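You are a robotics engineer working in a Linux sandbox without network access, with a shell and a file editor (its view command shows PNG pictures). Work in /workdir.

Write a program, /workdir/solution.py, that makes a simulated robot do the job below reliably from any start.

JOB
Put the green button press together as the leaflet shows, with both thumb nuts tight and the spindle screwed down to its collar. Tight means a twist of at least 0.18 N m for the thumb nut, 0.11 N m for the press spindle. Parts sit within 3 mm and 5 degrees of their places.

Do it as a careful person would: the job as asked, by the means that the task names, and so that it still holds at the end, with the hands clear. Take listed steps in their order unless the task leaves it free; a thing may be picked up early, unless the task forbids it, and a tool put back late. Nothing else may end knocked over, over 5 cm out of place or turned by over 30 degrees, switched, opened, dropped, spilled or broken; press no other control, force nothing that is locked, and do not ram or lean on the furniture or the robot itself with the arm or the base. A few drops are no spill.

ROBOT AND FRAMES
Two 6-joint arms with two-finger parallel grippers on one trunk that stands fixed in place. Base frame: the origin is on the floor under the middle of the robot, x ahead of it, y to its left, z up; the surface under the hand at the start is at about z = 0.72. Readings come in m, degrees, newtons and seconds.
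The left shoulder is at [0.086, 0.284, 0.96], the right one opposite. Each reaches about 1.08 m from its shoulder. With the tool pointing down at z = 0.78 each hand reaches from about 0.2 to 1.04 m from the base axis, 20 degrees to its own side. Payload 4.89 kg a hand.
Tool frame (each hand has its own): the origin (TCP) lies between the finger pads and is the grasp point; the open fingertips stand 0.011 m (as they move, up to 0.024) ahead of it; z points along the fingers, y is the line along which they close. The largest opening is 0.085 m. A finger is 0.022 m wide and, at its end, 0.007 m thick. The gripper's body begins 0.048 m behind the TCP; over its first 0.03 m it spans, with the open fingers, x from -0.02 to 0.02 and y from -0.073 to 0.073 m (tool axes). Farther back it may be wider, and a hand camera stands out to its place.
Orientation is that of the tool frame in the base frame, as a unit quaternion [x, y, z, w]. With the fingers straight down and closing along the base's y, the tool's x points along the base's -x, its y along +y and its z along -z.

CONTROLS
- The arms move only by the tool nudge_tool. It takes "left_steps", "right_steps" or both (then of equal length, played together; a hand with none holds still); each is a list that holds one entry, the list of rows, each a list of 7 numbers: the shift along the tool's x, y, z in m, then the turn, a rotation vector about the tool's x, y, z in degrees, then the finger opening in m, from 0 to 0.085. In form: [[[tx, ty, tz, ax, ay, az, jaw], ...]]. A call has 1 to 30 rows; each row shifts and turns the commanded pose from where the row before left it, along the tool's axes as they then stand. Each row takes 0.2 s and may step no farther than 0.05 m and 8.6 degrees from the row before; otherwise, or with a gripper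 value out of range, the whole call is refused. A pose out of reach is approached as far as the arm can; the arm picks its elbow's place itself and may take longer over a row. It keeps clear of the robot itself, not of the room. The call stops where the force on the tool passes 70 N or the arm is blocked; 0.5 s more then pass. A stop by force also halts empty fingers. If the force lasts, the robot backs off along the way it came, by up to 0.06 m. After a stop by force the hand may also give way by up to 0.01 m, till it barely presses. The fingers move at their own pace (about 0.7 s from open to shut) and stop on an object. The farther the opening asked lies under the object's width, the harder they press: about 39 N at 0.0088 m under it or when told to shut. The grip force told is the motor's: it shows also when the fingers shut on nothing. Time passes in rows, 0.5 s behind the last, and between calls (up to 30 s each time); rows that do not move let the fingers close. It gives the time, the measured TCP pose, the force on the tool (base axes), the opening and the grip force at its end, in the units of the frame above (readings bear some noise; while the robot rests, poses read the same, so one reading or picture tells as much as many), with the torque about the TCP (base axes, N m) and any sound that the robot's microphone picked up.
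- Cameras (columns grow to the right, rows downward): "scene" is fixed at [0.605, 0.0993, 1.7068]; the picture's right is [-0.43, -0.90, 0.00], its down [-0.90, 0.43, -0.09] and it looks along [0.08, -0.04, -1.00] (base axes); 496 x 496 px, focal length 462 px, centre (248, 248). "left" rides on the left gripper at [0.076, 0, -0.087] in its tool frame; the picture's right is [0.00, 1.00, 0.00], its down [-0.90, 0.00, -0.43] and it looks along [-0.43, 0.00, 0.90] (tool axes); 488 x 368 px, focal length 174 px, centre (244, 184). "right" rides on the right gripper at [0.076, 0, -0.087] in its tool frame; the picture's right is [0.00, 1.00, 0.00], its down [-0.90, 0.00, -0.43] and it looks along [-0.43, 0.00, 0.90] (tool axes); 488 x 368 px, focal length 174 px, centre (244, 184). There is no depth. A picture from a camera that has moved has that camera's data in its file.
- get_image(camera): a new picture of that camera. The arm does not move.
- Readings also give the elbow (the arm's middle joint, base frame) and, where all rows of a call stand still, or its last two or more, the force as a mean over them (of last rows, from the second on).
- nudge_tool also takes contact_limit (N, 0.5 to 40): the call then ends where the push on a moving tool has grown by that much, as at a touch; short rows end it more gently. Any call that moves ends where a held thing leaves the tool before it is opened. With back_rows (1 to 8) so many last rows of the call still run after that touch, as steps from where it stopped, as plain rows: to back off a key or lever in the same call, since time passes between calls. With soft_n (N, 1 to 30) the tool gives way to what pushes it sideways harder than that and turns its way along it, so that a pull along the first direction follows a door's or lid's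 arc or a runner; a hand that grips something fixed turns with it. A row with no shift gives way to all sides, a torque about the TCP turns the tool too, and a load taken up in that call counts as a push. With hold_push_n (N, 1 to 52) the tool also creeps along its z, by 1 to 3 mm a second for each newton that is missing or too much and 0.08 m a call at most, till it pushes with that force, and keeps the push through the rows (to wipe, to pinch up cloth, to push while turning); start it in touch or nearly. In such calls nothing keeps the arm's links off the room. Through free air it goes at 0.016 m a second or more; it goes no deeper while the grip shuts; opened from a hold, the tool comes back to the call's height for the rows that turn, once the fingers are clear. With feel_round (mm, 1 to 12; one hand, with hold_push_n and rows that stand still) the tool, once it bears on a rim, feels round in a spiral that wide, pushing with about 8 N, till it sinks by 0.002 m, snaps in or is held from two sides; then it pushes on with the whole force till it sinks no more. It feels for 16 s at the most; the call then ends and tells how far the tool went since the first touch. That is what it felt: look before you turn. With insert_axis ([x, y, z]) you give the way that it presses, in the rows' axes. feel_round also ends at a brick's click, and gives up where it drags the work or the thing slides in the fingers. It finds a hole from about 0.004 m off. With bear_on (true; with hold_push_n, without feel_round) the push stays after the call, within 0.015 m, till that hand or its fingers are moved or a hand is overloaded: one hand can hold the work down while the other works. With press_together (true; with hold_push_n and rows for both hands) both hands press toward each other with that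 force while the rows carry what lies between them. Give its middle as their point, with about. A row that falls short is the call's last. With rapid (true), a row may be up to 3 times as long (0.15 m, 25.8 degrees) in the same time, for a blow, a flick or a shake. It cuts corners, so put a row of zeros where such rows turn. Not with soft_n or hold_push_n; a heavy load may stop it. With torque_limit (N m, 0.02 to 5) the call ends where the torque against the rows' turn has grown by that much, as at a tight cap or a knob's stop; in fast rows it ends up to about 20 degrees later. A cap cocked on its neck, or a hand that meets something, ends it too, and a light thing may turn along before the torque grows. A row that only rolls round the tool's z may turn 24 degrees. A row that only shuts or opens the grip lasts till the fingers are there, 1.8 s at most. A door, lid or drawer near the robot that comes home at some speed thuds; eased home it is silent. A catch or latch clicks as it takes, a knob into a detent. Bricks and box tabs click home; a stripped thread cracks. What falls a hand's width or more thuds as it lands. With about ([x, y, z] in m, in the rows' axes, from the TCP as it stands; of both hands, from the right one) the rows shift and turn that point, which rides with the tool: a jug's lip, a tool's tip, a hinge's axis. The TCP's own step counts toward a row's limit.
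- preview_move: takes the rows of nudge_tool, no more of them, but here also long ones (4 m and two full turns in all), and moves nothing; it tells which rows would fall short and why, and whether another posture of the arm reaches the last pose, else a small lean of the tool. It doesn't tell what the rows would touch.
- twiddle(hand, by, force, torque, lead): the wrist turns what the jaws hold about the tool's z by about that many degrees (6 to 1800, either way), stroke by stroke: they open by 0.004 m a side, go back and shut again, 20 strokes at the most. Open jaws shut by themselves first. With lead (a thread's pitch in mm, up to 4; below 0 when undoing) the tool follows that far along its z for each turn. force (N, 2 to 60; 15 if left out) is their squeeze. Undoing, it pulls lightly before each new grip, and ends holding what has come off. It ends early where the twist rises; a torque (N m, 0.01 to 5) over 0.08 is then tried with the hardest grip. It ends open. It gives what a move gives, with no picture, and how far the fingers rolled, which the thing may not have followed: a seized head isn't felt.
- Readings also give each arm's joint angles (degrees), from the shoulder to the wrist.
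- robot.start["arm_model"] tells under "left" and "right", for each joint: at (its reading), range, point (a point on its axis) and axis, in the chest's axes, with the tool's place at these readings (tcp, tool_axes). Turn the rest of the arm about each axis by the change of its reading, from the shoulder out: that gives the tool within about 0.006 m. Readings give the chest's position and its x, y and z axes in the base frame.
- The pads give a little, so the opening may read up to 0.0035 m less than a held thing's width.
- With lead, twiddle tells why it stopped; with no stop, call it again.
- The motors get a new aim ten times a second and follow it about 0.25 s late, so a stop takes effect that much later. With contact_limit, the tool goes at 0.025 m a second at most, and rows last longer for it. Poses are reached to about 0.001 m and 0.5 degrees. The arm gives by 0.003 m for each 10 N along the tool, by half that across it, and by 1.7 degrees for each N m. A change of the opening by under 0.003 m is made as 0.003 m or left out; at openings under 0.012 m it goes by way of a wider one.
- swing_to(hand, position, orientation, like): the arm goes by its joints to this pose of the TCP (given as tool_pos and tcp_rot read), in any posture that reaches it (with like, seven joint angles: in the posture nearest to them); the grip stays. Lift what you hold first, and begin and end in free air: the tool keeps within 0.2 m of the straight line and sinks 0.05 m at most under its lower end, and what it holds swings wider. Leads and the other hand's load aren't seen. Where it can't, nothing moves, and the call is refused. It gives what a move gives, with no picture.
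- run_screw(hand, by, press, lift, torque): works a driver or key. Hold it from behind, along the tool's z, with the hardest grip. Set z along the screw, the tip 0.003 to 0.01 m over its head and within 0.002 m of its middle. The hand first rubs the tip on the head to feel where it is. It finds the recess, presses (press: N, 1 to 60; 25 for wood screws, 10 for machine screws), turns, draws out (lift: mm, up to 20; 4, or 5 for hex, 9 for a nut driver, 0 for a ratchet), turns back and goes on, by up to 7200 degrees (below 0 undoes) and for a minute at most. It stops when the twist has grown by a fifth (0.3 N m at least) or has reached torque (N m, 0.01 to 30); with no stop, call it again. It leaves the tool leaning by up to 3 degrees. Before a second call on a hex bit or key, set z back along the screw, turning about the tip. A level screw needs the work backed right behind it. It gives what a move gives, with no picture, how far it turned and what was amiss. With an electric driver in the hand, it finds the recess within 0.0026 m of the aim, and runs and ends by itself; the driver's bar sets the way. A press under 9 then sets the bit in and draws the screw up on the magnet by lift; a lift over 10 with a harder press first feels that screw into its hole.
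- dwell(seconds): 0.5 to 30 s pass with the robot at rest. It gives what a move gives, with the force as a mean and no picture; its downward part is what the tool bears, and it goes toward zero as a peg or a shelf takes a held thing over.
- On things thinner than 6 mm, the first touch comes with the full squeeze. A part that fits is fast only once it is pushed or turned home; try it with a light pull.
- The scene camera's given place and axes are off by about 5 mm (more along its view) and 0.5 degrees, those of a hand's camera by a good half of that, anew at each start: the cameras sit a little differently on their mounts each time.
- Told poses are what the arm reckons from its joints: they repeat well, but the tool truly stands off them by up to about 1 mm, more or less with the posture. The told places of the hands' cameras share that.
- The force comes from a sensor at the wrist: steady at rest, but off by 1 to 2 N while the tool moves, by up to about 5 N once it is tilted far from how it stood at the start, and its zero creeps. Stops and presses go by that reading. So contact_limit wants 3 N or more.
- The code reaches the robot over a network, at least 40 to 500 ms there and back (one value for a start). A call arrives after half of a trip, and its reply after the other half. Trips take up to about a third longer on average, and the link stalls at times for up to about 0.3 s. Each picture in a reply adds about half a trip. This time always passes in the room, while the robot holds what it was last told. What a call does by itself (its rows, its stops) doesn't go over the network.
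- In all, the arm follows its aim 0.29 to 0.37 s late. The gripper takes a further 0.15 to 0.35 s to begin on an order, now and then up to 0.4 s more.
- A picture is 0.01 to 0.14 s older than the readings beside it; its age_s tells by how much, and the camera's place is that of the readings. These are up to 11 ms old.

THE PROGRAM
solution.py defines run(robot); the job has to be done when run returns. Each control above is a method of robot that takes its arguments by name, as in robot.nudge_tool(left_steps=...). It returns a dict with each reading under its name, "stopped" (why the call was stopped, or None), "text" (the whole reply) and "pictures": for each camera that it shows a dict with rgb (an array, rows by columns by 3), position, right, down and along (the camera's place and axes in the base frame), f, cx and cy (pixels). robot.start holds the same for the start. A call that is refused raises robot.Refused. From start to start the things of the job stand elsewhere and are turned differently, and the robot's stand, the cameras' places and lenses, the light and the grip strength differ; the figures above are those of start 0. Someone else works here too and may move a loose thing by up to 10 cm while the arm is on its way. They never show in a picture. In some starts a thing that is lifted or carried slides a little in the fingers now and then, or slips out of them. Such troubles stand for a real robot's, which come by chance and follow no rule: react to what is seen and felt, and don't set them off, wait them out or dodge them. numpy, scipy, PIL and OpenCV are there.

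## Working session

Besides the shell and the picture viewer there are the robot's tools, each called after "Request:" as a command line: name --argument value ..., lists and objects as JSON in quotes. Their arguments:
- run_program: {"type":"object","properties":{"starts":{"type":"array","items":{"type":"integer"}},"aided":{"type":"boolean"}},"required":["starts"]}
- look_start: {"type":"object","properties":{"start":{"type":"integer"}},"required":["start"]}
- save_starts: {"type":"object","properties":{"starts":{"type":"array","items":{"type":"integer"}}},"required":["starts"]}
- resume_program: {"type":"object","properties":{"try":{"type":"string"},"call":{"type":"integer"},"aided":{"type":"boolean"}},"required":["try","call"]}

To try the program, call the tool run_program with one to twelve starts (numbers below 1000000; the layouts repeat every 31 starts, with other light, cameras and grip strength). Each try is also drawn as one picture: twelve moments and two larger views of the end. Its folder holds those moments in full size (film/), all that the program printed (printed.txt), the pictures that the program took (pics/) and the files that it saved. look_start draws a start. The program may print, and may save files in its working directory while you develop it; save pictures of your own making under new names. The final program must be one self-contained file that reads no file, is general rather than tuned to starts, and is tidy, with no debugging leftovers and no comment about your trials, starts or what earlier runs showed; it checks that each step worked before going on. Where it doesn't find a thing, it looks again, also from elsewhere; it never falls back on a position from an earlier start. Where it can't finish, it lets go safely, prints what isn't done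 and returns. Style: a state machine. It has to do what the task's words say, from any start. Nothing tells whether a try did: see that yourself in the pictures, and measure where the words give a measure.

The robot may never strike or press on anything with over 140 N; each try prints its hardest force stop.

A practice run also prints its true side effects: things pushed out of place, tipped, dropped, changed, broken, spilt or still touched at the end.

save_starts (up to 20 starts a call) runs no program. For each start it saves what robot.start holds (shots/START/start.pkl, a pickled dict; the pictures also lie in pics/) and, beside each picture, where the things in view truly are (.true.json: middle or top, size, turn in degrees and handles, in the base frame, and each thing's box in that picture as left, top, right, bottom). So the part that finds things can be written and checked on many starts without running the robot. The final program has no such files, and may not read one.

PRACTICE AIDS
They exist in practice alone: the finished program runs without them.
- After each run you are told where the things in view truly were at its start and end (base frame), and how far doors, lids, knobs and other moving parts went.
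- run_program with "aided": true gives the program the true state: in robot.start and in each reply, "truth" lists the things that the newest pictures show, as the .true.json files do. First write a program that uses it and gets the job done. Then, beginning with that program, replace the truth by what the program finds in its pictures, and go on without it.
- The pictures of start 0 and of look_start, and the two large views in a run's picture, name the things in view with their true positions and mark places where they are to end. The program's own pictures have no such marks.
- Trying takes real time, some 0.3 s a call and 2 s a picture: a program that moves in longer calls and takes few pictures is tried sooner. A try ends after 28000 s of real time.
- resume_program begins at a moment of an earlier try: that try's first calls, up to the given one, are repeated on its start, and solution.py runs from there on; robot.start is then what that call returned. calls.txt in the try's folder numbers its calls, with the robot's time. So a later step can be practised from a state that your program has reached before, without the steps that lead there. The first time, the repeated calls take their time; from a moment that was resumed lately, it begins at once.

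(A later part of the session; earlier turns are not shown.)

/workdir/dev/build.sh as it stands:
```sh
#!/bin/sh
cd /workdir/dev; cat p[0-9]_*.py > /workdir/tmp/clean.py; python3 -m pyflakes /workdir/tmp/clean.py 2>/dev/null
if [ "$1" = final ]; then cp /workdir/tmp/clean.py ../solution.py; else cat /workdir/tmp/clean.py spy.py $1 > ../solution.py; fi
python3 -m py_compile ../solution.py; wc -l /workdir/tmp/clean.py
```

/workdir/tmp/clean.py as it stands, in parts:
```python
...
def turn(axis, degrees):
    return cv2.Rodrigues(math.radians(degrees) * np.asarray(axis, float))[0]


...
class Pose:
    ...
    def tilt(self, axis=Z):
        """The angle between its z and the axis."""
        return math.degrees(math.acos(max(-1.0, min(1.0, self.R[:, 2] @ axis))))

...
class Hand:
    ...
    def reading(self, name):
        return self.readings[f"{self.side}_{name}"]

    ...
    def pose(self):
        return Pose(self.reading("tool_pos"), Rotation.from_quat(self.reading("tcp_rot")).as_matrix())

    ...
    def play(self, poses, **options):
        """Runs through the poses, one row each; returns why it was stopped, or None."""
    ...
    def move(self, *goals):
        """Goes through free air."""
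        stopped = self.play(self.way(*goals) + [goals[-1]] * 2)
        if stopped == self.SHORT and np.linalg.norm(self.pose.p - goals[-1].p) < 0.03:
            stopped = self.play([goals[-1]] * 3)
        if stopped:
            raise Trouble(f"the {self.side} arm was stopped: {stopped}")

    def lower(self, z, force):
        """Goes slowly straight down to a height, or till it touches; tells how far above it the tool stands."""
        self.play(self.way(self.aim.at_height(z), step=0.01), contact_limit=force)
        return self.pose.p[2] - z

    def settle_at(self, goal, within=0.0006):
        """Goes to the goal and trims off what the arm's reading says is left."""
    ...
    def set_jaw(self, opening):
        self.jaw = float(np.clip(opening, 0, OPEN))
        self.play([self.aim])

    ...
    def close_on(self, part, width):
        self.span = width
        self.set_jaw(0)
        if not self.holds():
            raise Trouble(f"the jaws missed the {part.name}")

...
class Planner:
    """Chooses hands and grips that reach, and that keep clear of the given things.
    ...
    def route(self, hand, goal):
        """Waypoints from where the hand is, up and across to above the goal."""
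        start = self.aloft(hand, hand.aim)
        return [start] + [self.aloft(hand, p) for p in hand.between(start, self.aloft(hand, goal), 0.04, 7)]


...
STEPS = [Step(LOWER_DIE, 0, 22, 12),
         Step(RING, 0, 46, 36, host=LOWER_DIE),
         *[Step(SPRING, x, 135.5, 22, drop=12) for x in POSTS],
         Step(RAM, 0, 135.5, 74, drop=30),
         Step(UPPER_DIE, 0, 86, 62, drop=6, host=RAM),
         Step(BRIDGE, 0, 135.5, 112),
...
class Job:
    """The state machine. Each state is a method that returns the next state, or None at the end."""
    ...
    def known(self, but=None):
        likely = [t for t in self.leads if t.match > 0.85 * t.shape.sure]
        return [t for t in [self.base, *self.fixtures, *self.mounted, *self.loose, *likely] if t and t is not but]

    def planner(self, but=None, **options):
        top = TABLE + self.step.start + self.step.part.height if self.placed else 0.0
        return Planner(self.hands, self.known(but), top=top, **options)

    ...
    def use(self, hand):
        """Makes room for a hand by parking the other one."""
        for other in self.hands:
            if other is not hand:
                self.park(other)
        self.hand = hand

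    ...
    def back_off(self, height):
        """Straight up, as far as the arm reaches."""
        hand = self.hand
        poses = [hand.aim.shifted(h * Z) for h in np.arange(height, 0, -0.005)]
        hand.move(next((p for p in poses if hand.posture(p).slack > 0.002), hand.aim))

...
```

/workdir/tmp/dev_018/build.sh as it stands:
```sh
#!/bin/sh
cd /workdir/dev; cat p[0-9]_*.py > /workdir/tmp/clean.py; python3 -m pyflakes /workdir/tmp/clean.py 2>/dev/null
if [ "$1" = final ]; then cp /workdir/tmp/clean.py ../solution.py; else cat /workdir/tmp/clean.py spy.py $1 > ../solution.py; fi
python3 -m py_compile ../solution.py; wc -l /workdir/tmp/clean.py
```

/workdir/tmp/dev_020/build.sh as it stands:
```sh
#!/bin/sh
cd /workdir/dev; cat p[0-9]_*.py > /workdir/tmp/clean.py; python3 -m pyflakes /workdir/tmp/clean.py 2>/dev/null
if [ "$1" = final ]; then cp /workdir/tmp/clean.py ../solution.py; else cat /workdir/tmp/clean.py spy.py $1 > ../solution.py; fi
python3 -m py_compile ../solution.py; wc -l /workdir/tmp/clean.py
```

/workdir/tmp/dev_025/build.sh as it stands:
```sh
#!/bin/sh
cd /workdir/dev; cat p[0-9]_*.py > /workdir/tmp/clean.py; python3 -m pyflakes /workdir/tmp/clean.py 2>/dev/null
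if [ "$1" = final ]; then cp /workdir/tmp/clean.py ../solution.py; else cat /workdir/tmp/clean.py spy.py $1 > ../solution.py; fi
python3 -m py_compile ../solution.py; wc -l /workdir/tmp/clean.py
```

Request:
run_program --starts '[313,316,318,319,321,323,324,330,333,334,336,338]'

```text
start 313: the program ran to its end; ended at 1120 s after 391 calls; force stops 0; side effects: none; picture: runs/030_start313/film.png
truly, at the start (base frame, m): lower die middle [0.59, 0.035, 0.737], turned 70.0 degrees; die ring middle [0.944, 0.037, 0.731], turned -108.0 degrees; die spring middle [0.974, 0.108, 0.746], turned 83.0 degrees; die spring middle [0.759, 0.165, 0.746], turned 48.0 degrees; ram plate middle [0.706, -0.02, 0.726], turned 57.0 degrees; upper die middle [0.94, -0.241, 0.737], turned 17.0 degrees; press bridge middle [0.927, 0.171, 0.73], turned 11.0 degrees; thumb nut middle [0.643, -0.159, 0.727], turned -116.0 degrees; thumb nut middle [0.59, -0.207, 0.727], turned 77.0 degrees; press spindle middle [0.834, -0.269, 0.736], turned -170.0 degrees; large flower button middle [0.755, -0.419, 0.724], turned 106.0 degrees; large flower button middle [0.839, -0.421, 0.724], turned -125.0 degrees; brooch back middle [0.74, -0.54, 0.735], turned -95.0 degrees; brooch back middle [0.74, -0.605, 0.735], turned 4.0 degrees; spindle block middle [0.925, -0.155, 0.74], turned -90.0 degrees; press base middle [0.835, -0.025, 0.788], turned -90.0 degrees
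truly, at the end (base frame, m): lower die middle [0.835, -0.025, 0.749], turned 67.0 degrees; die ring middle [0.835, -0.024, 0.767], turned 178.0 degrees; die spring middle [0.835, 0.035, 0.768], turned 83.0 degrees; die spring middle [0.835, -0.084, 0.768], turned 28.0 degrees; ram plate middle [0.835, -0.024, 0.8], turned 90.0 degrees; upper die middle [0.836, -0.024, 0.799], turned 47.0 degrees; press bridge middle [0.836, -0.024, 0.842], turned -90.0 degrees; thumb nut middle [0.835, 0.035, 0.855], turned 11.0 degrees; thumb nut middle [0.835, -0.085, 0.855], turned -168.0 degrees; press spindle middle [0.836, -0.024, 0.856], turned -150.0 degrees; brooch back middle [0.74, -0.54, 0.735], turned -95.0 degrees; large flower button middle [0.755, -0.419, 0.724], turned 106.0 degrees
The press is put together.

start 316: the program ran to its end; ended at 1145 s after 470 calls; force stops 0; side effects: none; picture: runs/030_start316/film.png
truly, at the start (base frame, m): lower die middle [0.684, -0.118, 0.737], turned 21.0 degrees; die ring middle [0.644, 0.05, 0.731], turned -63.0 degrees; die spring middle [0.627, 0.222, 0.746], turned 63.0 degrees; die spring middle [0.732, 0.272, 0.746], turned 85.0 degrees; ram plate middle [0.754, 0.148, 0.726], turned -164.0 degrees; upper die middle [0.946, -0.149, 0.737], turned -119.0 degrees; press bridge middle [0.905, 0.193, 0.73], turned -70.0 degrees; thumb nut middle [0.613, -0.073, 0.727], turned 126.0 degrees; thumb nut middle [0.801, -0.199, 0.727], turned -104.0 degrees; press spindle middle [0.901, 0.014, 0.736], turned 133.0 degrees; press base middle [0.785, -0.025, 0.788], turned -90.0 degrees; large flower button middle [0.705, -0.419, 0.724], turned 106.0 degrees; spindle block middle [0.875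, -0.155, 0.74], turned -90.0 degrees
truly, at the end (base frame, m): lower die middle [0.785, -0.026, 0.749], turned 38.0 degrees; die ring middle [0.786, -0.026, 0.767], turned -76.0 degrees; die spring middle [0.785, -0.086, 0.768], turned 28.0 degrees; die spring middle [0.786, 0.035, 0.768], turned -48.0 degrees; ram plate middle [0.785, -0.026, 0.8], turned 89.0 degrees; upper die middle [0.785, -0.027, 0.799], turned -87.0 degrees; press bridge middle [0.784, -0.025, 0.842], turned -90.0 degrees; thumb nut middle [0.785, -0.085, 0.855], turned -121.0 degrees; thumb nut middle [0.785, 0.035, 0.855], turned 32.0 degrees; press spindle middle [0.784, -0.025, 0.856], turned 166.0 degrees; brooch back middle [0.69, -0.54, 0.735], turned -95.0 degrees; large flower button middle [0.705, -0.419, 0.724], turned 106.0 degrees; brooch back middle [0.69, -0.605, 0.735], turned 4.0 degrees
Setback: the die ring slipped out of the fingers.
Setback: the die spring slipped out of the fingers.
The press is put together.

start 318: the program ran to its end; ended at 1049 s after 409 calls; force stops 0; side effects: none; picture: runs/030_start318/film.png
truly, at the start (base frame, m): lower die middle [0.967, -0.118, 0.737], turned 172.0 degrees; die ring middle [0.867, -0.081, 0.731], turned -45.0 degrees; die spring middle [0.538, -0.057, 0.746], turned 49.0 degrees; die spring middle [0.827, 0.125, 0.746], turned -52.0 degrees; ram plate middle [0.601, 0.182, 0.726], turned 96.0 degrees; upper die middle [0.625, 0.02, 0.737], turned 61.0 degrees; press bridge middle [0.713, 0.274, 0.73], turned -26.0 degrees; thumb nut middle [0.685, -0.187, 0.727], turned 61.0 degrees; thumb nut middle [0.772, -0.157, 0.727], turned -48.0 degrees; press spindle middle [0.715,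 -0.093, 0.736], turned -171.0 degrees; press leaflet middle [0.986, 0.246, 0.853], turned -45.0 degrees; press base middle [0.785, 0.042, 0.788], turned -45.0 degrees
truly, at the end (base frame, m): lower die middle [0.785, 0.042, 0.749], turned -158.0 degrees; die ring middle [0.786, 0.043, 0.767], turned -51.0 degrees; die spring middle [0.743, 0.085, 0.768], turned 55.0 degrees; die spring middle [0.827, 0.0, 0.768], turned -68.0 degrees; ram plate middle [0.785, 0.043, 0.8], turned 134.0 degrees; upper die middle [0.785, 0.043, 0.799], turned 74.0 degrees; press bridge middle [0.785, 0.042, 0.842], turned -45.0 degrees; thumb nut middle [0.743, 0.085, 0.855], turned -167.0 degrees; thumb nut middle [0.827, 0.0, 0.855], turned 92.0 degrees; press spindle middle [0.785, 0.042, 0.856], turned -113.0 degrees
The press is put together.

start 319: the program ran to its end; ended at 940 s after 412 calls; force stops 0; side effects: none; picture: runs/030_start319/film.png
truly, at the start (base frame, m): lower die middle [0.626, -0.21, 0.737], turned 54.0 degrees; die ring middle [0.665, -0.123, 0.731], turned 153.0 degrees; die spring middle [0.812, 0.065, 0.746], turned -19.0 degrees; die spring middle [0.729, 0.079, 0.746], turned -140.0 degrees; ram plate middle [0.778, 0.179, 0.726], turned -169.0 degrees; upper die middle [0.968, -0.115, 0.737], turned 161.0 degrees; press bridge middle [0.945, 0.07, 0.73], turned 80.0 degrees; thumb nut middle [0.86, -0.392, 0.727], turned 24.0 degrees; thumb nut middle [0.726, -0.165, 0.727], turned -65.0 degrees; press spindle middle [0.957, -0.296, 0.736], turned -110.0 degrees; press base middle [0.835, -0.075, 0.788], turned -90.0 degrees; spindle block middle [0.925, -0.205, 0.74], turned -90.0 degrees; large flower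 button middle [0.755, -0.469, 0.724], turned 106.0 degrees; large flower button middle [0.839, -0.471, 0.724], turned -125.0 degrees; large flower button middle [0.926, -0.47, 0.724], turned 4.0 degrees; brooch back middle [0.74, -0.59, 0.735], turned -95.0 degrees
truly, at the end (base frame, m): lower die middle [0.834, -0.075, 0.749], turned 73.0 degrees; die ring middle [0.835, -0.075, 0.767], turned 173.0 degrees; die spring middle [0.835, -0.015, 0.768], turned -22.0 degrees; die spring middle [0.835, -0.135, 0.768], turned -152.0 degrees; ram plate middle [0.834, -0.075, 0.8], turned -90.0 degrees; upper die middle [0.834, -0.075, 0.799], turned 178.0 degrees; press bridge middle [0.835, -0.075, 0.842], turned 90.0 degrees; thumb nut middle [0.835, -0.015, 0.855], turned 157.0 degrees; thumb nut middle [0.835, -0.135, 0.855], turned 48.0 degrees; press spindle middle [0.835, -0.075, 0.856], turned -140.0 degrees; large flower button middle [0.755, -0.469, 0.724], turned 106.0 degrees
Setback: the lower die is not where it was.
The press is put together.

start 321: the program ran to its end; ended at 939 s after 404 calls; force stops 0; side effects: none; picture: runs/030_start321/film.png
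truly, at the start (base frame, m): lower die middle [0.635, -0.042, 0.737], turned -74.0 degrees; die ring middle [0.71, 0.005, 0.731], turned -48.0 degrees; die spring middle [0.728, -0.071, 0.746], turned -90.0 degrees; die spring middle [0.634, 0.046, 0.746], turned -23.0 degrees; ram plate middle [0.8, 0.227, 0.726], turned -6.0 degrees; upper die middle [0.789, -0.341, 0.737], turned -105.0 degrees; press bridge middle [0.763, 0.147, 0.73], turned -176.0 degrees; thumb nut middle [0.804, -0.28, 0.727], turned 73.0 degrees; thumb nut middle [0.873, -0.254, 0.727], turned -146.0 degrees; press spindle middle [0.944, -0.023, 0.736], turned -117.0 degrees; large flower button middle [0.755, -0.419, 0.724], turned 106.0 degrees; large flower button middle [0.839, -0.421, 0.724], turned -125.0 degrees; spindle block middle [0.925, -0.155, 0.74], turned -90.0 degrees; press base middle [0.835, -0.025, 0.788], turned -90.0 degrees; brooch back middle [0.74, -0.54, 0.735], turned -95.0 degrees; large flower button middle [0.926, -0.42, 0.724], turned 4.0 degrees
truly, at the end (base frame, m): lower die middle [0.835, -0.025, 0.749], turned -71.0 degrees; die ring middle [0.835, -0.026, 0.767], turned -41.0 degrees; die spring middle [0.835, -0.085, 0.768], turned -90.0 degrees; die spring middle [0.835, 0.035, 0.768], turned -25.0 degrees; ram plate middle [0.836, -0.025, 0.8], turned -90.0 degrees; upper die middle [0.835, -0.025, 0.799], turned -75.0 degrees; press bridge middle [0.835, -0.025, 0.842], turned 90.0 degrees; thumb nut middle [0.835, 0.035, 0.855], turned -148.0 degrees; thumb nut middle [0.835, -0.085, 0.855], turned -17.0 degrees; press spindle middle [0.835, -0.025, 0.856], turned 102.0 degrees; brooch back middle [0.74, -0.54, 0.735], turned -95.0 degrees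; large flower button middle [0.755, -0.419, 0.724], turned 106.0 degrees
The press is put together.

start 323: the program ran to its end; ended at 1060 s after 426 calls; force stops 0; side effects: none; picture: runs/030_start323/film.png
truly, at the start (base frame, m): lower die middle [0.694, 0.098, 0.737], turned -151.0 degrees; die ring middle [0.762, -0.179, 0.731], turned 33.0 degrees; die spring middle [0.815, -0.138, 0.746], turned 81.0 degrees; die spring middle [0.552, 0.112, 0.746], turned -92.0 degrees; ram plate middle [0.782, 0.222, 0.726], turned 81.0 degrees; upper die middle [0.974, -0.154, 0.737], turned 42.0 degrees; press bridge middle [0.605, -0.013, 0.73], turned 150.0 degrees; thumb nut middle [0.974, -0.049, 0.727], turned 29.0 degrees; thumb nut middle [0.747, -0.069, 0.727], turned -3.0 degrees; press spindle middle [0.856, -0.224, 0.736], turned 176.0 degrees; press base middle [0.856, 0.043, 0.788], turned -45.0 degrees
truly, at the end (base frame, m): lower die middle [0.855, 0.042, 0.749], turned -151.0 degrees; die ring middle [0.854, 0.042, 0.767], turned 14.0 degrees; die spring middle [0.813, 0.085, 0.768], turned 98.0 degrees; die spring middle [0.898, 0.0, 0.768], turned -84.0 degrees; ram plate middle [0.855, 0.042, 0.8], turned -45.0 degrees; upper die middle [0.856, 0.042, 0.799], turned 30.0 degrees; press bridge middle [0.855, 0.042, 0.842], turned 135.0 degrees; thumb nut middle [0.898, 0.0, 0.855], turned 122.0 degrees; thumb nut middle [0.813, 0.085, 0.855], turned 128.0 degrees; press spindle middle [0.855, 0.042, 0.856], turned -156.0 degrees
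The press is put together.

start 324: the program ran to its end; ended at 1083 s after 421 calls; force stops 0; side effects: none; picture: runs/030_start324/film.png
truly, at the start (base frame, m): lower die middle [0.877, -0.01, 0.737], turned 18.0 degrees; die ring middle [0.95, -0.279, 0.731], turned 156.0 degrees; die spring middle [0.652, 0.018, 0.746], turned -57.0 degrees; die spring middle [0.585, 0.243, 0.746], turned -98.0 degrees; ram plate middle [0.66, 0.14, 0.726], turned -109.0 degrees; upper die middle [0.71, -0.34, 0.737], turned 48.0 degrees; press bridge middle [0.788, 0.182, 0.73], turned 50.0 degrees; thumb nut middle [0.675, -0.046, 0.727], turned 41.0 degrees; thumb nut middle [0.901, -0.081, 0.727], turned -165.0 degrees; press spindle middle [0.754, -0.188, 0.736], turned -90.0 degrees; large flower button middle [0.705, -0.419, 0.724], turned 106.0 degrees; large flower button middle [0.789, -0.421, 0.724], turned -125.0 degrees; spindle block middle [0.875, -0.155, 0.74], turned -90.0 degrees; brooch back middle [0.69, -0.54, 0.735], turned -95.0 degrees; large flower button middle [0.876, -0.42, 0.724], turned 4.0 degrees; press base middle [0.785, -0.025, 0.788], turned -90.0 degrees
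truly, at the end (base frame, m): lower die middle [0.785, -0.026, 0.749], turned 52.0 degrees; die ring middle [0.785, -0.026, 0.767], turned -168.0 degrees; die spring middle [0.785, -0.086, 0.768], turned -71.0 degrees; die spring middle [0.786, 0.035, 0.768], turned -120.0 degrees; ram plate middle [0.786, -0.026, 0.8], turned 90.0 degrees; upper die middle [0.786, -0.027, 0.799], turned 81.0 degrees; press bridge middle [0.786, -0.025, 0.842], turned -90.0 degrees; thumb nut middle [0.785, 0.035, 0.855], turned 172.0 degrees; thumb nut middle [0.785, -0.085, 0.855], turned -58.0 degrees; press spindle middle [0.786, -0.025, 0.856], turned -135.0 degrees; brooch back middle [0.69, -0.54, 0.735], turned -95.0 degrees; large flower button middle [0.705, -0.419, 0.724], turned 106.0 degrees; brooch back middle [0.69, -0.605, 0.735], turned 4.0 degrees
Setback: the jaws missed the upper die.
The press is put together.

start 330: the program ran to its end; ended at 985 s after 404 calls; force stops 0; side effects: none; picture: runs/030_start330/film.png
truly, at the start (base frame, m): lower die middle [0.897, -0.038, 0.737], turned -94.0 degrees; die ring middle [0.661, -0.144, 0.731], turned 163.0 degrees; die spring middle [0.668, 0.17, 0.746], turned -41.0 degrees; die spring middle [0.634, 0.301, 0.746], turned 145.0 degrees; ram plate middle [0.76, 0.214, 0.726], turned -83.0 degrees; upper die middle [0.77, -0.197, 0.737], turned -28.0 degrees; press bridge middle [0.896, 0.229, 0.73], turned -64.0 degrees; thumb nut middle [1.036, -0.218, 0.727], turned -134.0 degrees; thumb nut middle [0.719, -0.256, 0.727], turned 168.0 degrees; press spindle middle [0.901, 0.062, 0.736], turned 50.0 degrees; large flower button middle [0.705, -0.369, 0.724], turned 106.0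 degrees; large flower button middle [0.789, -0.371, 0.724], turned -125.0 degrees; large flower button middle [0.876, -0.37, 0.724], turned 4.0 degrees; brooch back middle [0.69, -0.49, 0.735], turned -95.0 degrees; brooch back middle [0.69, -0.555, 0.735], turned 4.0 degrees; brooch jig middle [0.777, -0.555, 0.728], turned -90.0 degrees
truly, at the end (base frame, m): lower die middle [0.786, 0.025, 0.749], turned -88.0 degrees; die ring middle [0.786, 0.025, 0.767], turned -176.0 degrees; die spring middle [0.786, 0.085, 0.768], turned -38.0 degrees; die spring middle [0.785, -0.035, 0.768], turned 116.0 degrees; ram plate middle [0.785, 0.025, 0.8], turned -90.0 degrees; upper die middle [0.785, 0.025, 0.799], turned -14.0 degrees; press bridge middle [0.786, 0.025, 0.842], turned -90.0 degrees; thumb nut middle [0.785, 0.085, 0.855], turned -2.0 degrees; thumb nut middle [0.785, -0.035, 0.855], turned -61.0 degrees; press spindle middle [0.786, 0.025, 0.856], turned -135.0 degrees; brooch back middle [0.69, -0.49, 0.735], turned -95.0 degrees; brooch back middle [0.69, -0.555, 0.735], turned 4.0 degrees; large flower button middle [0.705, -0.369, 0.724], turned 106.0 degrees; brooch back middle [0.69, -0.62, 0.735], turned 103.0 degrees
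The press is put together.

start 333: the program ran to its end; ended at 1083 s after 435 calls; force stops 0; side effects: none; picture: runs/030_start333/film.png
truly, at the start (base frame, m): lower die middle [0.707, -0.178, 0.737], turned -160.0 degrees; die ring middle [1.011, -0.192, 0.731], turned -154.0 degrees; die spring middle [0.778, 0.354, 0.746], turned 102.0 degrees; die spring middle [0.747, 0.177, 0.746], turned -77.0 degrees; ram plate middle [0.967, 0.125, 0.726], turned 73.0 degrees; upper die middle [0.599, 0.07, 0.737], turned 158.0 degrees; press bridge middle [0.926, 0.328, 0.73], turned -85.0 degrees; thumb nut middle [0.735, 0.069, 0.727], turned 80.0 degrees; thumb nut middle [0.714, -0.082, 0.727], turned 80.0 degrees; press spindle middle [0.916, -0.077, 0.736], turned -58.0 degrees; large flower button middle [0.755, -0.269, 0.724], turned 106.0 degrees; brooch back middle [0.74, -0.39, 0.735], turned -95.0 degrees; large flower button middle [0.839, -0.271, 0.724], turned -125.0 degrees; brooch back middle [0.74, -0.455, 0.735], turned 4.0 degrees; large flower button middle [0.926, -0.27, 0.724], turned 4.0 degrees; spindle block middle [0.919, -0.022, 0.74], turned -72.0 degrees
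truly, at the end (base frame, m): lower die middle [0.835, 0.125, 0.749], turned -166.0 degrees; die ring middle [0.834, 0.125, 0.767], turned -165.0 degrees; die spring middle [0.835, 0.185, 0.768], turned 98.0 degrees; die spring middle [0.835, 0.065, 0.768], turned -79.0 degrees; ram plate middle [0.835, 0.125, 0.8], turned 90.0 degrees; upper die middle [0.836, 0.125, 0.799], turned 141.0 degrees; press bridge middle [0.836, 0.124, 0.842], turned -90.0 degrees; thumb nut middle [0.835, 0.065, 0.855], turned -167.0 degrees; thumb nut middle [0.835, 0.185, 0.855], turned -145.0 degrees; press spindle middle [0.836, 0.124, 0.856], turned 12.0 degrees; brooch back middle [0.74, -0.455, 0.735], turned 4.0 degrees; brooch back middle [0.74, -0.39, 0.735], turned -95.0 degrees; brooch back middle [0.74, -0.52, 0.735], turned 103.0 degrees
Setback: the die ring slipped out of the fingers.
Setback: the ram plate slipped out of the fingers.
The press is put together.

start 334: the program ran to its end; ended at 999 s after 395 calls; force stops 0; side effects: none; picture: runs/030_start334/film.png
truly, at the start (base frame, m): lower die middle [0.934, 0.005, 0.737], turned -173.0 degrees; die ring middle [0.936, -0.283, 0.731], turned 10.0 degrees; die spring middle [0.871, 0.303, 0.746], turned -75.0 degrees; die spring middle [0.899, 0.111, 0.746], turned -96.0 degrees; ram plate middle [0.733, 0.248, 0.726], turned 86.0 degrees; upper die middle [0.77, -0.113, 0.737], turned 52.0 degrees; press bridge middle [0.661, 0.068, 0.73], turned -68.0 degrees; thumb nut middle [0.885, 0.058, 0.727], turned -12.0 degrees; thumb nut middle [0.693, -0.114, 0.727], turned -151.0 degrees; press spindle middle [0.844, -0.219, 0.736], turned -101.0 degrees; large flower button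 middle [0.705, -0.369, 0.724], turned 106.0 degrees; press base middle [0.785, 0.025, 0.788], turned -90.0 degrees
truly, at the end (base frame, m): lower die middle [0.785, 0.024, 0.749], turned -158.0 degrees; die ring middle [0.785, 0.024, 0.767], turned 50.0 degrees; die spring middle [0.786, 0.084, 0.768], turned -91.0 degrees; die spring middle [0.785, -0.035, 0.768], turned -107.0 degrees; ram plate middle [0.785, 0.024, 0.8], turned -90.0 degrees; upper die middle [0.785, 0.024, 0.799], turned 58.0 degrees; press bridge middle [0.785, 0.024, 0.842], turned -90.0 degrees; thumb nut middle [0.785, -0.035, 0.855], turned 129.0 degrees; thumb nut middle [0.785, 0.085, 0.855], turned -19.0 degrees; press spindle middle [0.785, 0.024, 0.856], turned -149.0 degrees; brooch back middle [0.69, -0.49, 0.735], turned -95.0 degrees; brooch back middle [0.69, -0.555, 0.735], turned 4.0 degrees; large flower button middle [0.705, -0.369, 0.724], turned 106.0 degrees
The press is put together.

start 336: the program ran to its end; ended at 1184 s after 475 calls; force stops 0; side effects: none; picture: runs/030_start336/film.png
truly, at the start (base frame, m): lower die middle [0.679, -0.072, 0.737], turned 117.0 degrees; die ring middle [0.908, -0.086, 0.731], turned -154.0 degrees; die spring middle [0.466, 0.104, 0.746], turned -66.0 degrees; die spring middle [0.68, -0.002, 0.746], turned 40.0 degrees; ram plate middle [0.603, 0.11, 0.726], turned -113.0 degrees; upper die middle [1.032, -0.007, 0.737], turned -154.0 degrees; press bridge middle [0.825, 0.147, 0.73], turned -54.0 degrees; thumb nut middle [0.993, -0.125, 0.727], turned -23.0 degrees; thumb nut middle [0.865, -0.254, 0.727], turned 25.0 degrees; press spindle middle [0.786, -0.18, 0.736], turned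 90.0 degrees; press base middle [0.785, 0.042, 0.788], turned -45.0 degrees
truly, at the end (base frame, m): lower die middle [0.785, 0.042, 0.749], turned 85.0 degrees; die ring middle [0.785, 0.042, 0.767], turned -159.0 degrees; die spring middle [0.742, 0.084, 0.768], turned -47.0 degrees; die spring middle [0.827, 0.0, 0.768], turned 36.0 degrees; ram plate middle [0.785, 0.042, 0.8], turned 135.0 degrees; upper die middle [0.785, 0.042, 0.799], turned -126.0 degrees; press bridge middle [0.785, 0.042, 0.842], turned -45.0 degrees; thumb nut middle [0.827, 0.0, 0.855], turned 99.0 degrees; thumb nut middle [0.742, 0.085, 0.855], turned 180.0 degrees; press spindle middle [0.785, 0.042, 0.856], turned -46.0 degrees
Setback: the die spring slipped out of the fingers.
Setback: the die spring slipped out of the fingers.
Setback: the jaws missed the thumb nut.
The press is put together.

start 338: the program ran to its end; ended at 1100 s after 510 calls; force stops 0; side effects: none; picture: runs/030_start338/film.png
truly, at the start (base frame, m): lower die middle [0.79, -0.247, 0.737], turned 41.0 degrees; die ring middle [1.032, -0.01, 0.731], turned 46.0 degrees; die spring middle [0.749, 0.033, 0.746], turned 44.0 degrees; die spring middle [0.737, 0.088, 0.746], turned 97.0 degrees; ram plate middle [0.825, 0.029, 0.726], turned -73.0 degrees; upper die middle [0.925, -0.152, 0.737], turned -16.0 degrees; press bridge middle [0.846, 0.267, 0.73], turned -152.0 degrees; thumb nut middle [0.821, -0.165, 0.727], turned -169.0 degrees; thumb nut middle [0.866, -0.103, 0.727], turned 89.0 degrees; press spindle middle [0.689, -0.097, 0.736], turned 137.0 degrees
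truly, at the end (base frame, m): lower die middle [0.935, 0.024, 0.749], turned 27.0 degrees; die ring middle [0.934, 0.024, 0.767], turned 5.0 degrees; die spring middle [0.935, -0.035, 0.768], turned 40.0 degrees; die spring middle [0.936, 0.084, 0.768], turned 91.0 degrees; ram plate middle [0.935, 0.025, 0.8], turned -90.0 degrees; upper die middle [0.935, 0.024, 0.799], turned -28.0 degrees; press bridge middle [0.935, 0.024, 0.842], turned 90.0 degrees; thumb nut middle [0.935, 0.085, 0.855], turned -38.0 degrees; thumb nut middle [0.935, -0.035, 0.855], turned -148.0 degrees; press spindle middle [0.935, 0.024, 0.856], turned -162.0 degrees
The press is put together.
```

```bash
cd /workdir && cat > dev/e12.py <<'EOF'

_finish = Job.finish
def finish(self):
    everything = list(self.mounted)
    for k in (7, 8, 9):
        step, thing = STEPS[k], everything[k]
        stroke = Planner(self.hands, self.known(thing)).stroke(thing)
        self.use(stroke.hand); hand = self.hand
        tool = lambda a, up=0: Pose(thing.pose.p + up * Z, turn(Z, stroke.yaw - 20 - a)) @ stroke.grip
        hand.jaw = step.part.width + Planner.PLAY
        hand.move(*self.planner().route(hand, tool(0, 0.03))); hand.settle_at(tool(0, 0.03)); hand.lower(tool(0).p[2], 8)
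        def twist():
            out = []
            for _ in range(2):
                hand.play([hand.aim] * 3)
                out.append((np.array(hand.reading('moment')) + np.cross(hand.pose.p - thing.pose.p, hand.reading('contact_force')))[2])
            return np.mean(out)
        zero = twist(); hand.close_on(step.part, step.part.width); out = []
        for a in (1, 2, 3, 4, 6, 8):
            hand.play([tool(a)]); out.append(twist() - zero)
        print(step.part.name, 'lean', round(hand.pose.tilt(-Z)), 'grip', hand.reading('gripper_force'), 'twist at 1,2,3,4,6,8 deg', np.round(out, 2))
        hand.set_jaw(step.part.width + 0.008); self.back_off(0.04)
    return _finish(self)
Job.finish = finish
EOF
dev/build.sh e12.py
```

```text
1580 /workdir/tmp/clean.py
```

Request:
run_program --starts '[341,342,343,345,354,369]'

```text
start 341: the program ran to its end; ended at 1164 s after 503 calls; force stops 0; side effects: none; picture: runs/031_start341/film.png
truly, at the start (base frame, m): lower die middle [0.739, -0.137, 0.737], turned 42.0 degrees; die ring middle [0.644, 0.135, 0.731], turned -59.0 degrees; die spring middle [0.683, 0.302, 0.746], turned 93.0 degrees; die spring middle [0.646, 0.219, 0.746], turned -175.0 degrees; ram plate middle [0.794, 0.283, 0.726], turned -91.0 degrees; upper die middle [0.616, 0.052, 0.737], turned -95.0 degrees; press bridge middle [0.917, 0.165, 0.73], turned 114.0 degrees; thumb nut middle [0.897, -0.154, 0.727], turned 64.0 degrees; thumb nut middle [0.615, -0.137, 0.727], turned 125.0 degrees; press spindle middle [0.707, 0.03, 0.736], turned -30.0 degrees; large flower button middle [0.705, -0.319, 0.724], turned 106.0 degrees; press base middle [0.785, 0.075, 0.788], turned -90.0 degrees; large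 flower button middle [0.789, -0.321, 0.724], turned -125.0 degrees; spindle block middle [0.875, -0.055, 0.74], turned -90.0 degrees
truly, at the end (base frame, m): lower die middle [0.785, 0.075, 0.749], turned 65.0 degrees; die ring middle [0.785, 0.075, 0.767], turned -83.0 degrees; die spring middle [0.786, 0.135, 0.768], turned 88.0 degrees; die spring middle [0.785, 0.015, 0.768], turned 166.0 degrees; ram plate middle [0.785, 0.075, 0.8], turned 90.0 degrees; upper die middle [0.785, 0.076, 0.799], turned -94.0 degrees; press bridge middle [0.785, 0.075, 0.842], turned 90.0 degrees; thumb nut middle [0.785, 0.015, 0.855], turned -172.0 degrees; thumb nut middle [0.785, 0.135, 0.855], turned -100.0 degrees; press spindle middle [0.785, 0.075, 0.856], turned -101.0 degrees; brooch back middle [0.69, -0.44, 0.735], turned -95.0 degrees; brooch back middle [0.69, -0.505, 0.735], turned 4.0 degrees; brooch back middle [0.69, -0.57, 0.735], turned 103.0 degrees; large flower button middle [0.705, -0.319, 0.724], turned 106.0 degrees
Setback: the jaws missed the ram plate.
thumb nut lean 8 grip 23.6 twist at 1,2,3,4,6,8 deg [0.06 0.09 0.06 0.1  0.03 0.05]
thumb nut lean 8 grip 23.2 twist at 1,2,3,4,6,8 deg [-0.05 -0.07  0.02  0.11  0.13  0.18]
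press spindle lean 0 grip 24.0 twist at 1,2,3,4,6,8 deg [0.19 0.62 0.62 0.61 0.58 0.56]
The press is put together.

start 342: the program ran to its end; ended at 1157 s after 500 calls; force stops 0; side effects: none; picture: runs/031_start342/film.png
truly, at the start (base frame, m): lower die middle [0.764, -0.231, 0.737], turned 99.0 degrees; die ring middle [0.742, -0.129, 0.731], turned 96.0 degrees; die spring middle [0.574, 0.175, 0.746], turned 59.0 degrees; die spring middle [0.639, -0.055, 0.746], turned 84.0 degrees; ram plate middle [0.633, 0.272, 0.726], turned -24.0 degrees; upper die middle [0.865, -0.228, 0.737], turned 43.0 degrees; press bridge middle [0.809, 0.251, 0.73], turned 139.0 degrees; thumb nut middle [0.58, -0.1, 0.727], turned 167.0 degrees; thumb nut middle [0.756, -0.297, 0.727], turned 152.0 degrees; press spindle middle [0.867, -0.003, 0.736], turned 66.0 degrees; large flower button middle [0.655, -0.369, 0.724], turned 106.0 degrees; large flower button middle [0.739, -0.371, 0.724], turned -125.0 degrees; spindle block middle [0.825, -0.105, 0.74], turned -90.0 degrees; large flower button middle [0.826, -0.37, 0.724], turned 4.0 degrees; brooch back middle [0.64, -0.49, 0.735], turned -95.0 degrees; press base middle [0.735, 0.025, 0.788], turned -90.0 degrees
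truly, at the end (base frame, m): lower die middle [0.735, 0.025, 0.749], turned 132.0 degrees; die ring middle [0.734, 0.026, 0.767], turned 113.0 degrees; die spring middle [0.735, 0.085, 0.768], turned 58.0 degrees; die spring middle [0.734, -0.035, 0.768], turned 86.0 degrees; ram plate middle [0.734, 0.025, 0.8], turned -90.0 degrees; upper die middle [0.734, 0.025, 0.799], turned 77.0 degrees; press bridge middle [0.734, 0.025, 0.842], turned 89.0 degrees; thumb nut middle [0.734, -0.035, 0.855], turned -75.0 degrees; thumb nut middle [0.735, 0.085, 0.855], turned -69.0 degrees; press spindle middle [0.734, 0.025, 0.856], turned -172.0 degrees; brooch back middle [0.64, -0.49, 0.735], turned -95.0 degrees; brooch back middle [0.64, -0.555, 0.735], turned 4.0 degrees; large flower button middle [0.655, -0.369, 0.724], turned 106.0 degrees; brooch back middle [0.64, -0.62, 0.735], turned 103.0 degrees; brooch jig middle [0.727, -0.555, 0.728], turned -90.0 degrees; large flower button middle [0.739, -0.371, 0.724], turned -125.0 degrees
Setback: the ram plate slipped out of the fingers.
thumb nut lean 8 grip 39.0 twist at 1,2,3,4,6,8 deg [-0.09 -0.01  0.04 -0.08 -0.22 -0.19]
thumb nut lean 8 grip 38.5 twist at 1,2,3,4,6,8 deg [-0.06  0.09  0.09  0.18  0.19  0.27]
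press spindle lean 0 grip 39.1 twist at 1,2,3,4,6,8 deg [0.5  0.65 0.76 0.98 1.24 1.39]
The press is put together.

start 343: the program ran to its end; ended at 1095 s after 482 calls; force stops 0; side effects: none; picture: runs/031_start343/film.png
truly, at the start (base frame, m): lower die middle [0.642, -0.076, 0.737], turned 123.0 degrees; die ring middle [0.746, -0.269, 0.731], turned 100.0 degrees; die spring middle [0.832, -0.129, 0.746], turned 54.0 degrees; die spring middle [0.648, 0.013, 0.746], turned 146.0 degrees; ram plate middle [0.714, 0.131, 0.726], turned -106.0 degrees; upper die middle [0.584, -0.228, 0.737], turned 112.0 degrees; press bridge middle [0.798, 0.15, 0.73], turned 94.0 degrees; thumb nut middle [0.847, -0.352, 0.727], turned 97.0 degrees; thumb nut middle [0.835, -0.065, 0.727], turned -148.0 degrees; press spindle middle [0.477, -0.248, 0.736], turned -78.0 degrees; large flower button middle [0.739, -0.471, 0.724], turned -125.0 degrees; large flower button middle [0.655, -0.469, 0.724], turned 106.0 degrees; large flower button middle [0.826, -0.47, 0.724], turned 4.0 degrees; spindle block middle [0.825, -0.205, 0.74], turned -90.0 degrees; brooch back middle [0.64, -0.59, 0.735], turned -95.0 degrees; centre dome middle [0.83, -0.595, 0.726], turned 180.0 degrees
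truly, at the end (base frame, m): lower die middle [0.735, -0.075, 0.749], turned 141.0 degrees; die ring middle [0.735, -0.075, 0.767], turned 137.0 degrees; die spring middle [0.735, -0.015, 0.768], turned 134.0 degrees; ram plate middle [0.736, -0.074, 0.8], turned -90.0 degrees; upper die middle [0.736, -0.074, 0.799], turned 149.0 degrees; press bridge middle [0.735, -0.076, 0.842], turned 90.0 degrees; thumb nut middle [0.735, -0.015, 0.855], turned -124.0 degrees; thumb nut middle [0.735, -0.135, 0.855], turned -78.0 degrees; press spindle middle [0.735, -0.076, 0.856], turned -160.0 degrees; large flower button middle [0.655, -0.469, 0.724], turned 106.0 degrees; brooch back middle [0.64, -0.655, 0.735], turned 4.0 degrees; large flower button middle [0.739, -0.471, 0.724], turned -125.0 degrees
Setback: the thumb nut is not where it was.
thumb nut lean 8 grip 30.7 twist at 1,2,3,4,6,8 deg [ 0.1   0.07  0.02  0.05  0.01 -0.  ]
thumb nut lean 8 grip 30.7 twist at 1,2,3,4,6,8 deg [0.2  0.19 0.24 0.21 0.19 0.16]
press spindle lean 0 grip 30.9 twist at 1,2,3,4,6,8 deg [0.19 0.19 0.42 0.65 0.57 0.51]
The press is put together.

start 345: the program ran to its end; ended at 1305 s after 567 calls; force stops 0; side effects: none; picture: runs/031_start345/film.png
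truly, at the start (base frame, m): lower die middle [0.779, -0.252, 0.737], turned -32.0 degrees; die ring middle [0.697, 0.1, 0.731], turned -15.0 degrees; die spring middle [0.699, 0.021, 0.746], turned -33.0 degrees; die spring middle [0.872, 0.062, 0.746], turned 149.0 degrees; ram plate middle [0.842, 0.225, 0.726], turned 118.0 degrees; upper die middle [0.75, 0.173, 0.737], turned -69.0 degrees; press bridge middle [0.558, 0.186, 0.73], turned -28.0 degrees; thumb nut middle [0.916, -0.213, 0.727], turned 154.0 degrees; thumb nut middle [0.796, -0.136, 0.727], turned 63.0 degrees; press spindle middle [0.651, -0.123, 0.736], turned 39.0 degrees; press base middle [0.785, 0.025, 0.788], turned -90.0 degrees; large flower button middle [0.705, -0.369, 0.724], turned 106.0 degrees
truly, at the end (base frame, m): lower die middle [0.785, 0.024, 0.749], turned -2.0 degrees; die ring middle [0.785, 0.024, 0.767], turned -43.0 degrees; die spring middle [0.785, -0.036, 0.768], turned -48.0 degrees; die spring middle [0.785, 0.085, 0.768], turned -118.0 degrees; ram plate middle [0.785, 0.024, 0.8], turned 90.0 degrees; upper die middle [0.786, 0.024, 0.799], turned -83.0 degrees; press bridge middle [0.785, 0.025, 0.842], turned -90.0 degrees; thumb nut middle [0.785, -0.035, 0.855], turned -72.0 degrees; thumb nut middle [0.785, 0.085, 0.855], turned -172.0 degrees; press spindle middle [0.785, 0.025, 0.856], turned -58.0 degrees; brooch back middle [0.69, -0.49, 0.735], turned -95.0 degrees; large flower button middle [0.705, -0.369, 0.724], turned 106.0 degrees; brooch back middle [0.69, -0.62, 0.735], turned 103.0 degrees
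Setback: the die spring slipped out of the fingers.
Setback: the jaws missed the press bridge.
Setback: the press bridge slipped out of the fingers.
thumb nut lean 8 grip 41.3 twist at 1,2,3,4,6,8 deg [-0.08 -0.08 -0.16 -0.11  0.03  0.18]
thumb nut lean 8 grip 41.2 twist at 1,2,3,4,6,8 deg [ 0.11  0.08  0.07  0.06  0.02 -0.02]
press spindle lean 0 grip 36.3 twist at 1,2,3,4,6,8 deg [0.46 0.39 0.36 0.35 0.14 0.4 ]
The press is put together.

start 354: the program ran to its end; ended at 1378 s after 591 calls; force stops 0; side effects: none; picture: runs/031_start354/film.png
truly, at the start (base frame, m): lower die middle [0.694, 0.098, 0.737], turned -151.0 degrees; die ring middle [0.762, -0.179, 0.731], turned 33.0 degrees; die spring middle [0.815, -0.138, 0.746], turned 81.0 degrees; die spring middle [0.552, 0.112, 0.746], turned -92.0 degrees; ram plate middle [0.782, 0.222, 0.726], turned 81.0 degrees; upper die middle [0.974, -0.154, 0.737], turned 42.0 degrees; press bridge middle [0.605, -0.013, 0.73], turned 150.0 degrees; thumb nut middle [0.974, -0.049, 0.727], turned 29.0 degrees; thumb nut middle [0.747, -0.069, 0.727], turned -3.0 degrees; press spindle middle [0.856, -0.224, 0.736], turned 176.0 degrees
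truly, at the end (base frame, m): lower die middle [0.856, 0.043, 0.749], turned 152.0 degrees; die ring middle [0.856, 0.043, 0.767], turned 18.0 degrees; die spring middle [0.813, 0.085, 0.768], turned 98.0 degrees; die spring middle [0.899, 0.0, 0.768], turned -83.0 degrees; ram plate middle [0.856, 0.043, 0.8], turned -45.0 degrees; upper die middle [0.857, 0.043, 0.799], turned 27.0 degrees; press bridge middle [0.856, 0.043, 0.842], turned 135.0 degrees; thumb nut middle [0.813, 0.085, 0.855], turned 66.0 degrees; thumb nut middle [0.898, 0.001, 0.855], turned 128.0 degrees; press spindle middle [0.856, 0.043, 0.856], turned -154.0 degrees
Setback: the lower die is not where it was.
Setback: the thumb nut slipped out of the fingers.
Setback: the thumb nut slipped out of the fingers.
thumb nut lean 16 grip 25.8 twist at 1,2,3,4,6,8 deg [0.11 0.13 0.12 0.17 0.2  0.14]
thumb nut lean 8 grip 26.3 twist at 1,2,3,4,6,8 deg [-0.05  0.06  0.08  0.15  0.2   0.18]
press spindle lean 0 grip 24.4 twist at 1,2,3,4,6,8 deg [0.22 0.45 0.41 0.4  0.35 0.29]
The press is put together.

start 369: the program ran to its end; ended at 1158 s after 543 calls; force stops 0; side effects: none; picture: runs/031_start369/film.png
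truly, at the start (base frame, m): lower die middle [0.79, -0.247, 0.737], turned 41.0 degrees; die ring middle [1.032, -0.01, 0.731], turned 46.0 degrees; die spring middle [0.749, 0.032, 0.746], turned 44.0 degrees; die spring middle [0.737, 0.088, 0.746], turned 97.0 degrees; ram plate middle [0.825, 0.029, 0.726], turned -73.0 degrees; upper die middle [0.925, -0.153, 0.737], turned -16.0 degrees; press bridge middle [0.846, 0.266, 0.73], turned -152.0 degrees; thumb nut middle [0.821, -0.165, 0.727], turned -169.0 degrees; thumb nut middle [0.866, -0.103, 0.727], turned 89.0 degrees; press spindle middle [0.689, -0.097, 0.736], turned 137.0 degrees; large flower button middle [0.855, -0.369, 0.724], turned 106.0 degrees
truly, at the end (base frame, m): lower die middle [0.934, 0.024, 0.749], turned 27.0 degrees; die ring middle [0.934, 0.024, 0.767], turned 5.0 degrees; die spring middle [0.935, 0.085, 0.768], turned 61.0 degrees; die spring middle [0.935, -0.035, 0.768], turned 95.0 degrees; ram plate middle [0.935, 0.024, 0.8], turned -90.0 degrees; upper die middle [0.935, 0.023, 0.799], turned 23.0 degrees; press bridge middle [0.935, 0.024, 0.842], turned 90.0 degrees; thumb nut middle [0.935, 0.084, 0.855], turned -39.0 degrees; thumb nut middle [0.935, -0.036, 0.855], turned -146.0 degrees; press spindle middle [0.935, 0.024, 0.856], turned -168.0 degrees
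thumb nut lean 32 grip 34.7 twist at 1,2,3,4,6,8 deg [-0.02 -0.03 -0.05  0.06  0.13  0.11]
thumb nut lean 32 grip 34.2 twist at 1,2,3,4,6,8 deg [0.16 0.17 0.15 0.06 0.08 0.06]
press spindle lean 40 grip 33.7 twist at 1,2,3,4,6,8 deg [0.18 0.24 0.43 0.59 0.5  0.23]
The press is put together.
```

```bash
cd /workdir; ls; ls dev; cat dev/build.sh; cat dev/e12.py; wc -l dev/p*.py; ls runs 2>/dev/null | tail -5
```

```text
__pycache__
dev
pics
runs
shots
solution.py
start0
tmp
brief.sh
build.sh
e1.py
e10.py
e11.py
e12.py
e2.py
e3.py
e4.py
e5.py
e6.py
e7.py
e8.py
e9.py
lib.py
motion.py
p0_head.py
p1_shapes.py
p2_vision.py
p3_motion.py
p4_plan.py
p5_job.py
show.sh
spy.py
#!/bin/sh
cd /workdir/dev; cat p[0-9]_*.py > /workdir/tmp/clean.py; python3 -m pyflakes /workdir/tmp/clean.py 2>/dev/null
if [ "$1" = final ]; then cp /workdir/tmp/clean.py ../solution.py; else cat /workdir/tmp/clean.py spy.py $1 > ../solution.py; fi
python3 -m py_compile ../solution.py; wc -l /workdir/tmp/clean.py

_finish = Job.finish
def finish(self):
    everything = list(self.mounted)
    for k in (7, 8, 9):
        step, thing = STEPS[k], everything[k]
        stroke = Planner(self.hands, self.known(thing)).stroke(thing)
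        self.use(stroke.hand); hand = self.hand
        tool = lambda a, up=0: Pose(thing.pose.p + up * Z, turn(Z, stroke.yaw - 20 - a)) @ stroke.grip
        hand.jaw = step.part.width + Planner.PLAY
        hand.move(*self.planner().route(hand, tool(0, 0.03))); hand.settle_at(tool(0, 0.03)); hand.lower(tool(0).p[2], 8)
        def twist():
            out = []
            for _ in range(2):
                hand.play([hand.aim] * 3)
                out.append((np.array(hand.reading('moment')) + np.cross(hand.pose.p - thing.pose.p, hand.reading('contact_force')))[2])
            return np.mean(out)
        zero = twist(); hand.close_on(step.part, step.part.width); out = []
        for a in (1, 2, 3, 4, 6, 8):
            hand.play([tool(a)]); out.append(twist() - zero)
        print(step.part.name, 'lean', round(hand.pose.tilt(-Z)), 'grip', hand.reading('gripper_force'), 'twist at 1,2,3,4,6,8 deg', np.round(out, 2))
        hand.set_jaw(step.part.width + 0.008); self.back_off(0.04)
    return _finish(self)
Job.finish = finish
   78 dev/p0_head.py
  266 dev/p1_shapes.py
  448 dev/p2_vision.py
  137 dev/p3_motion.py
  158 dev/p4_plan.py
  493 dev/p5_job.py
 1580 total
031_start342
031_start343
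031_start345
031_start354
031_start369
```

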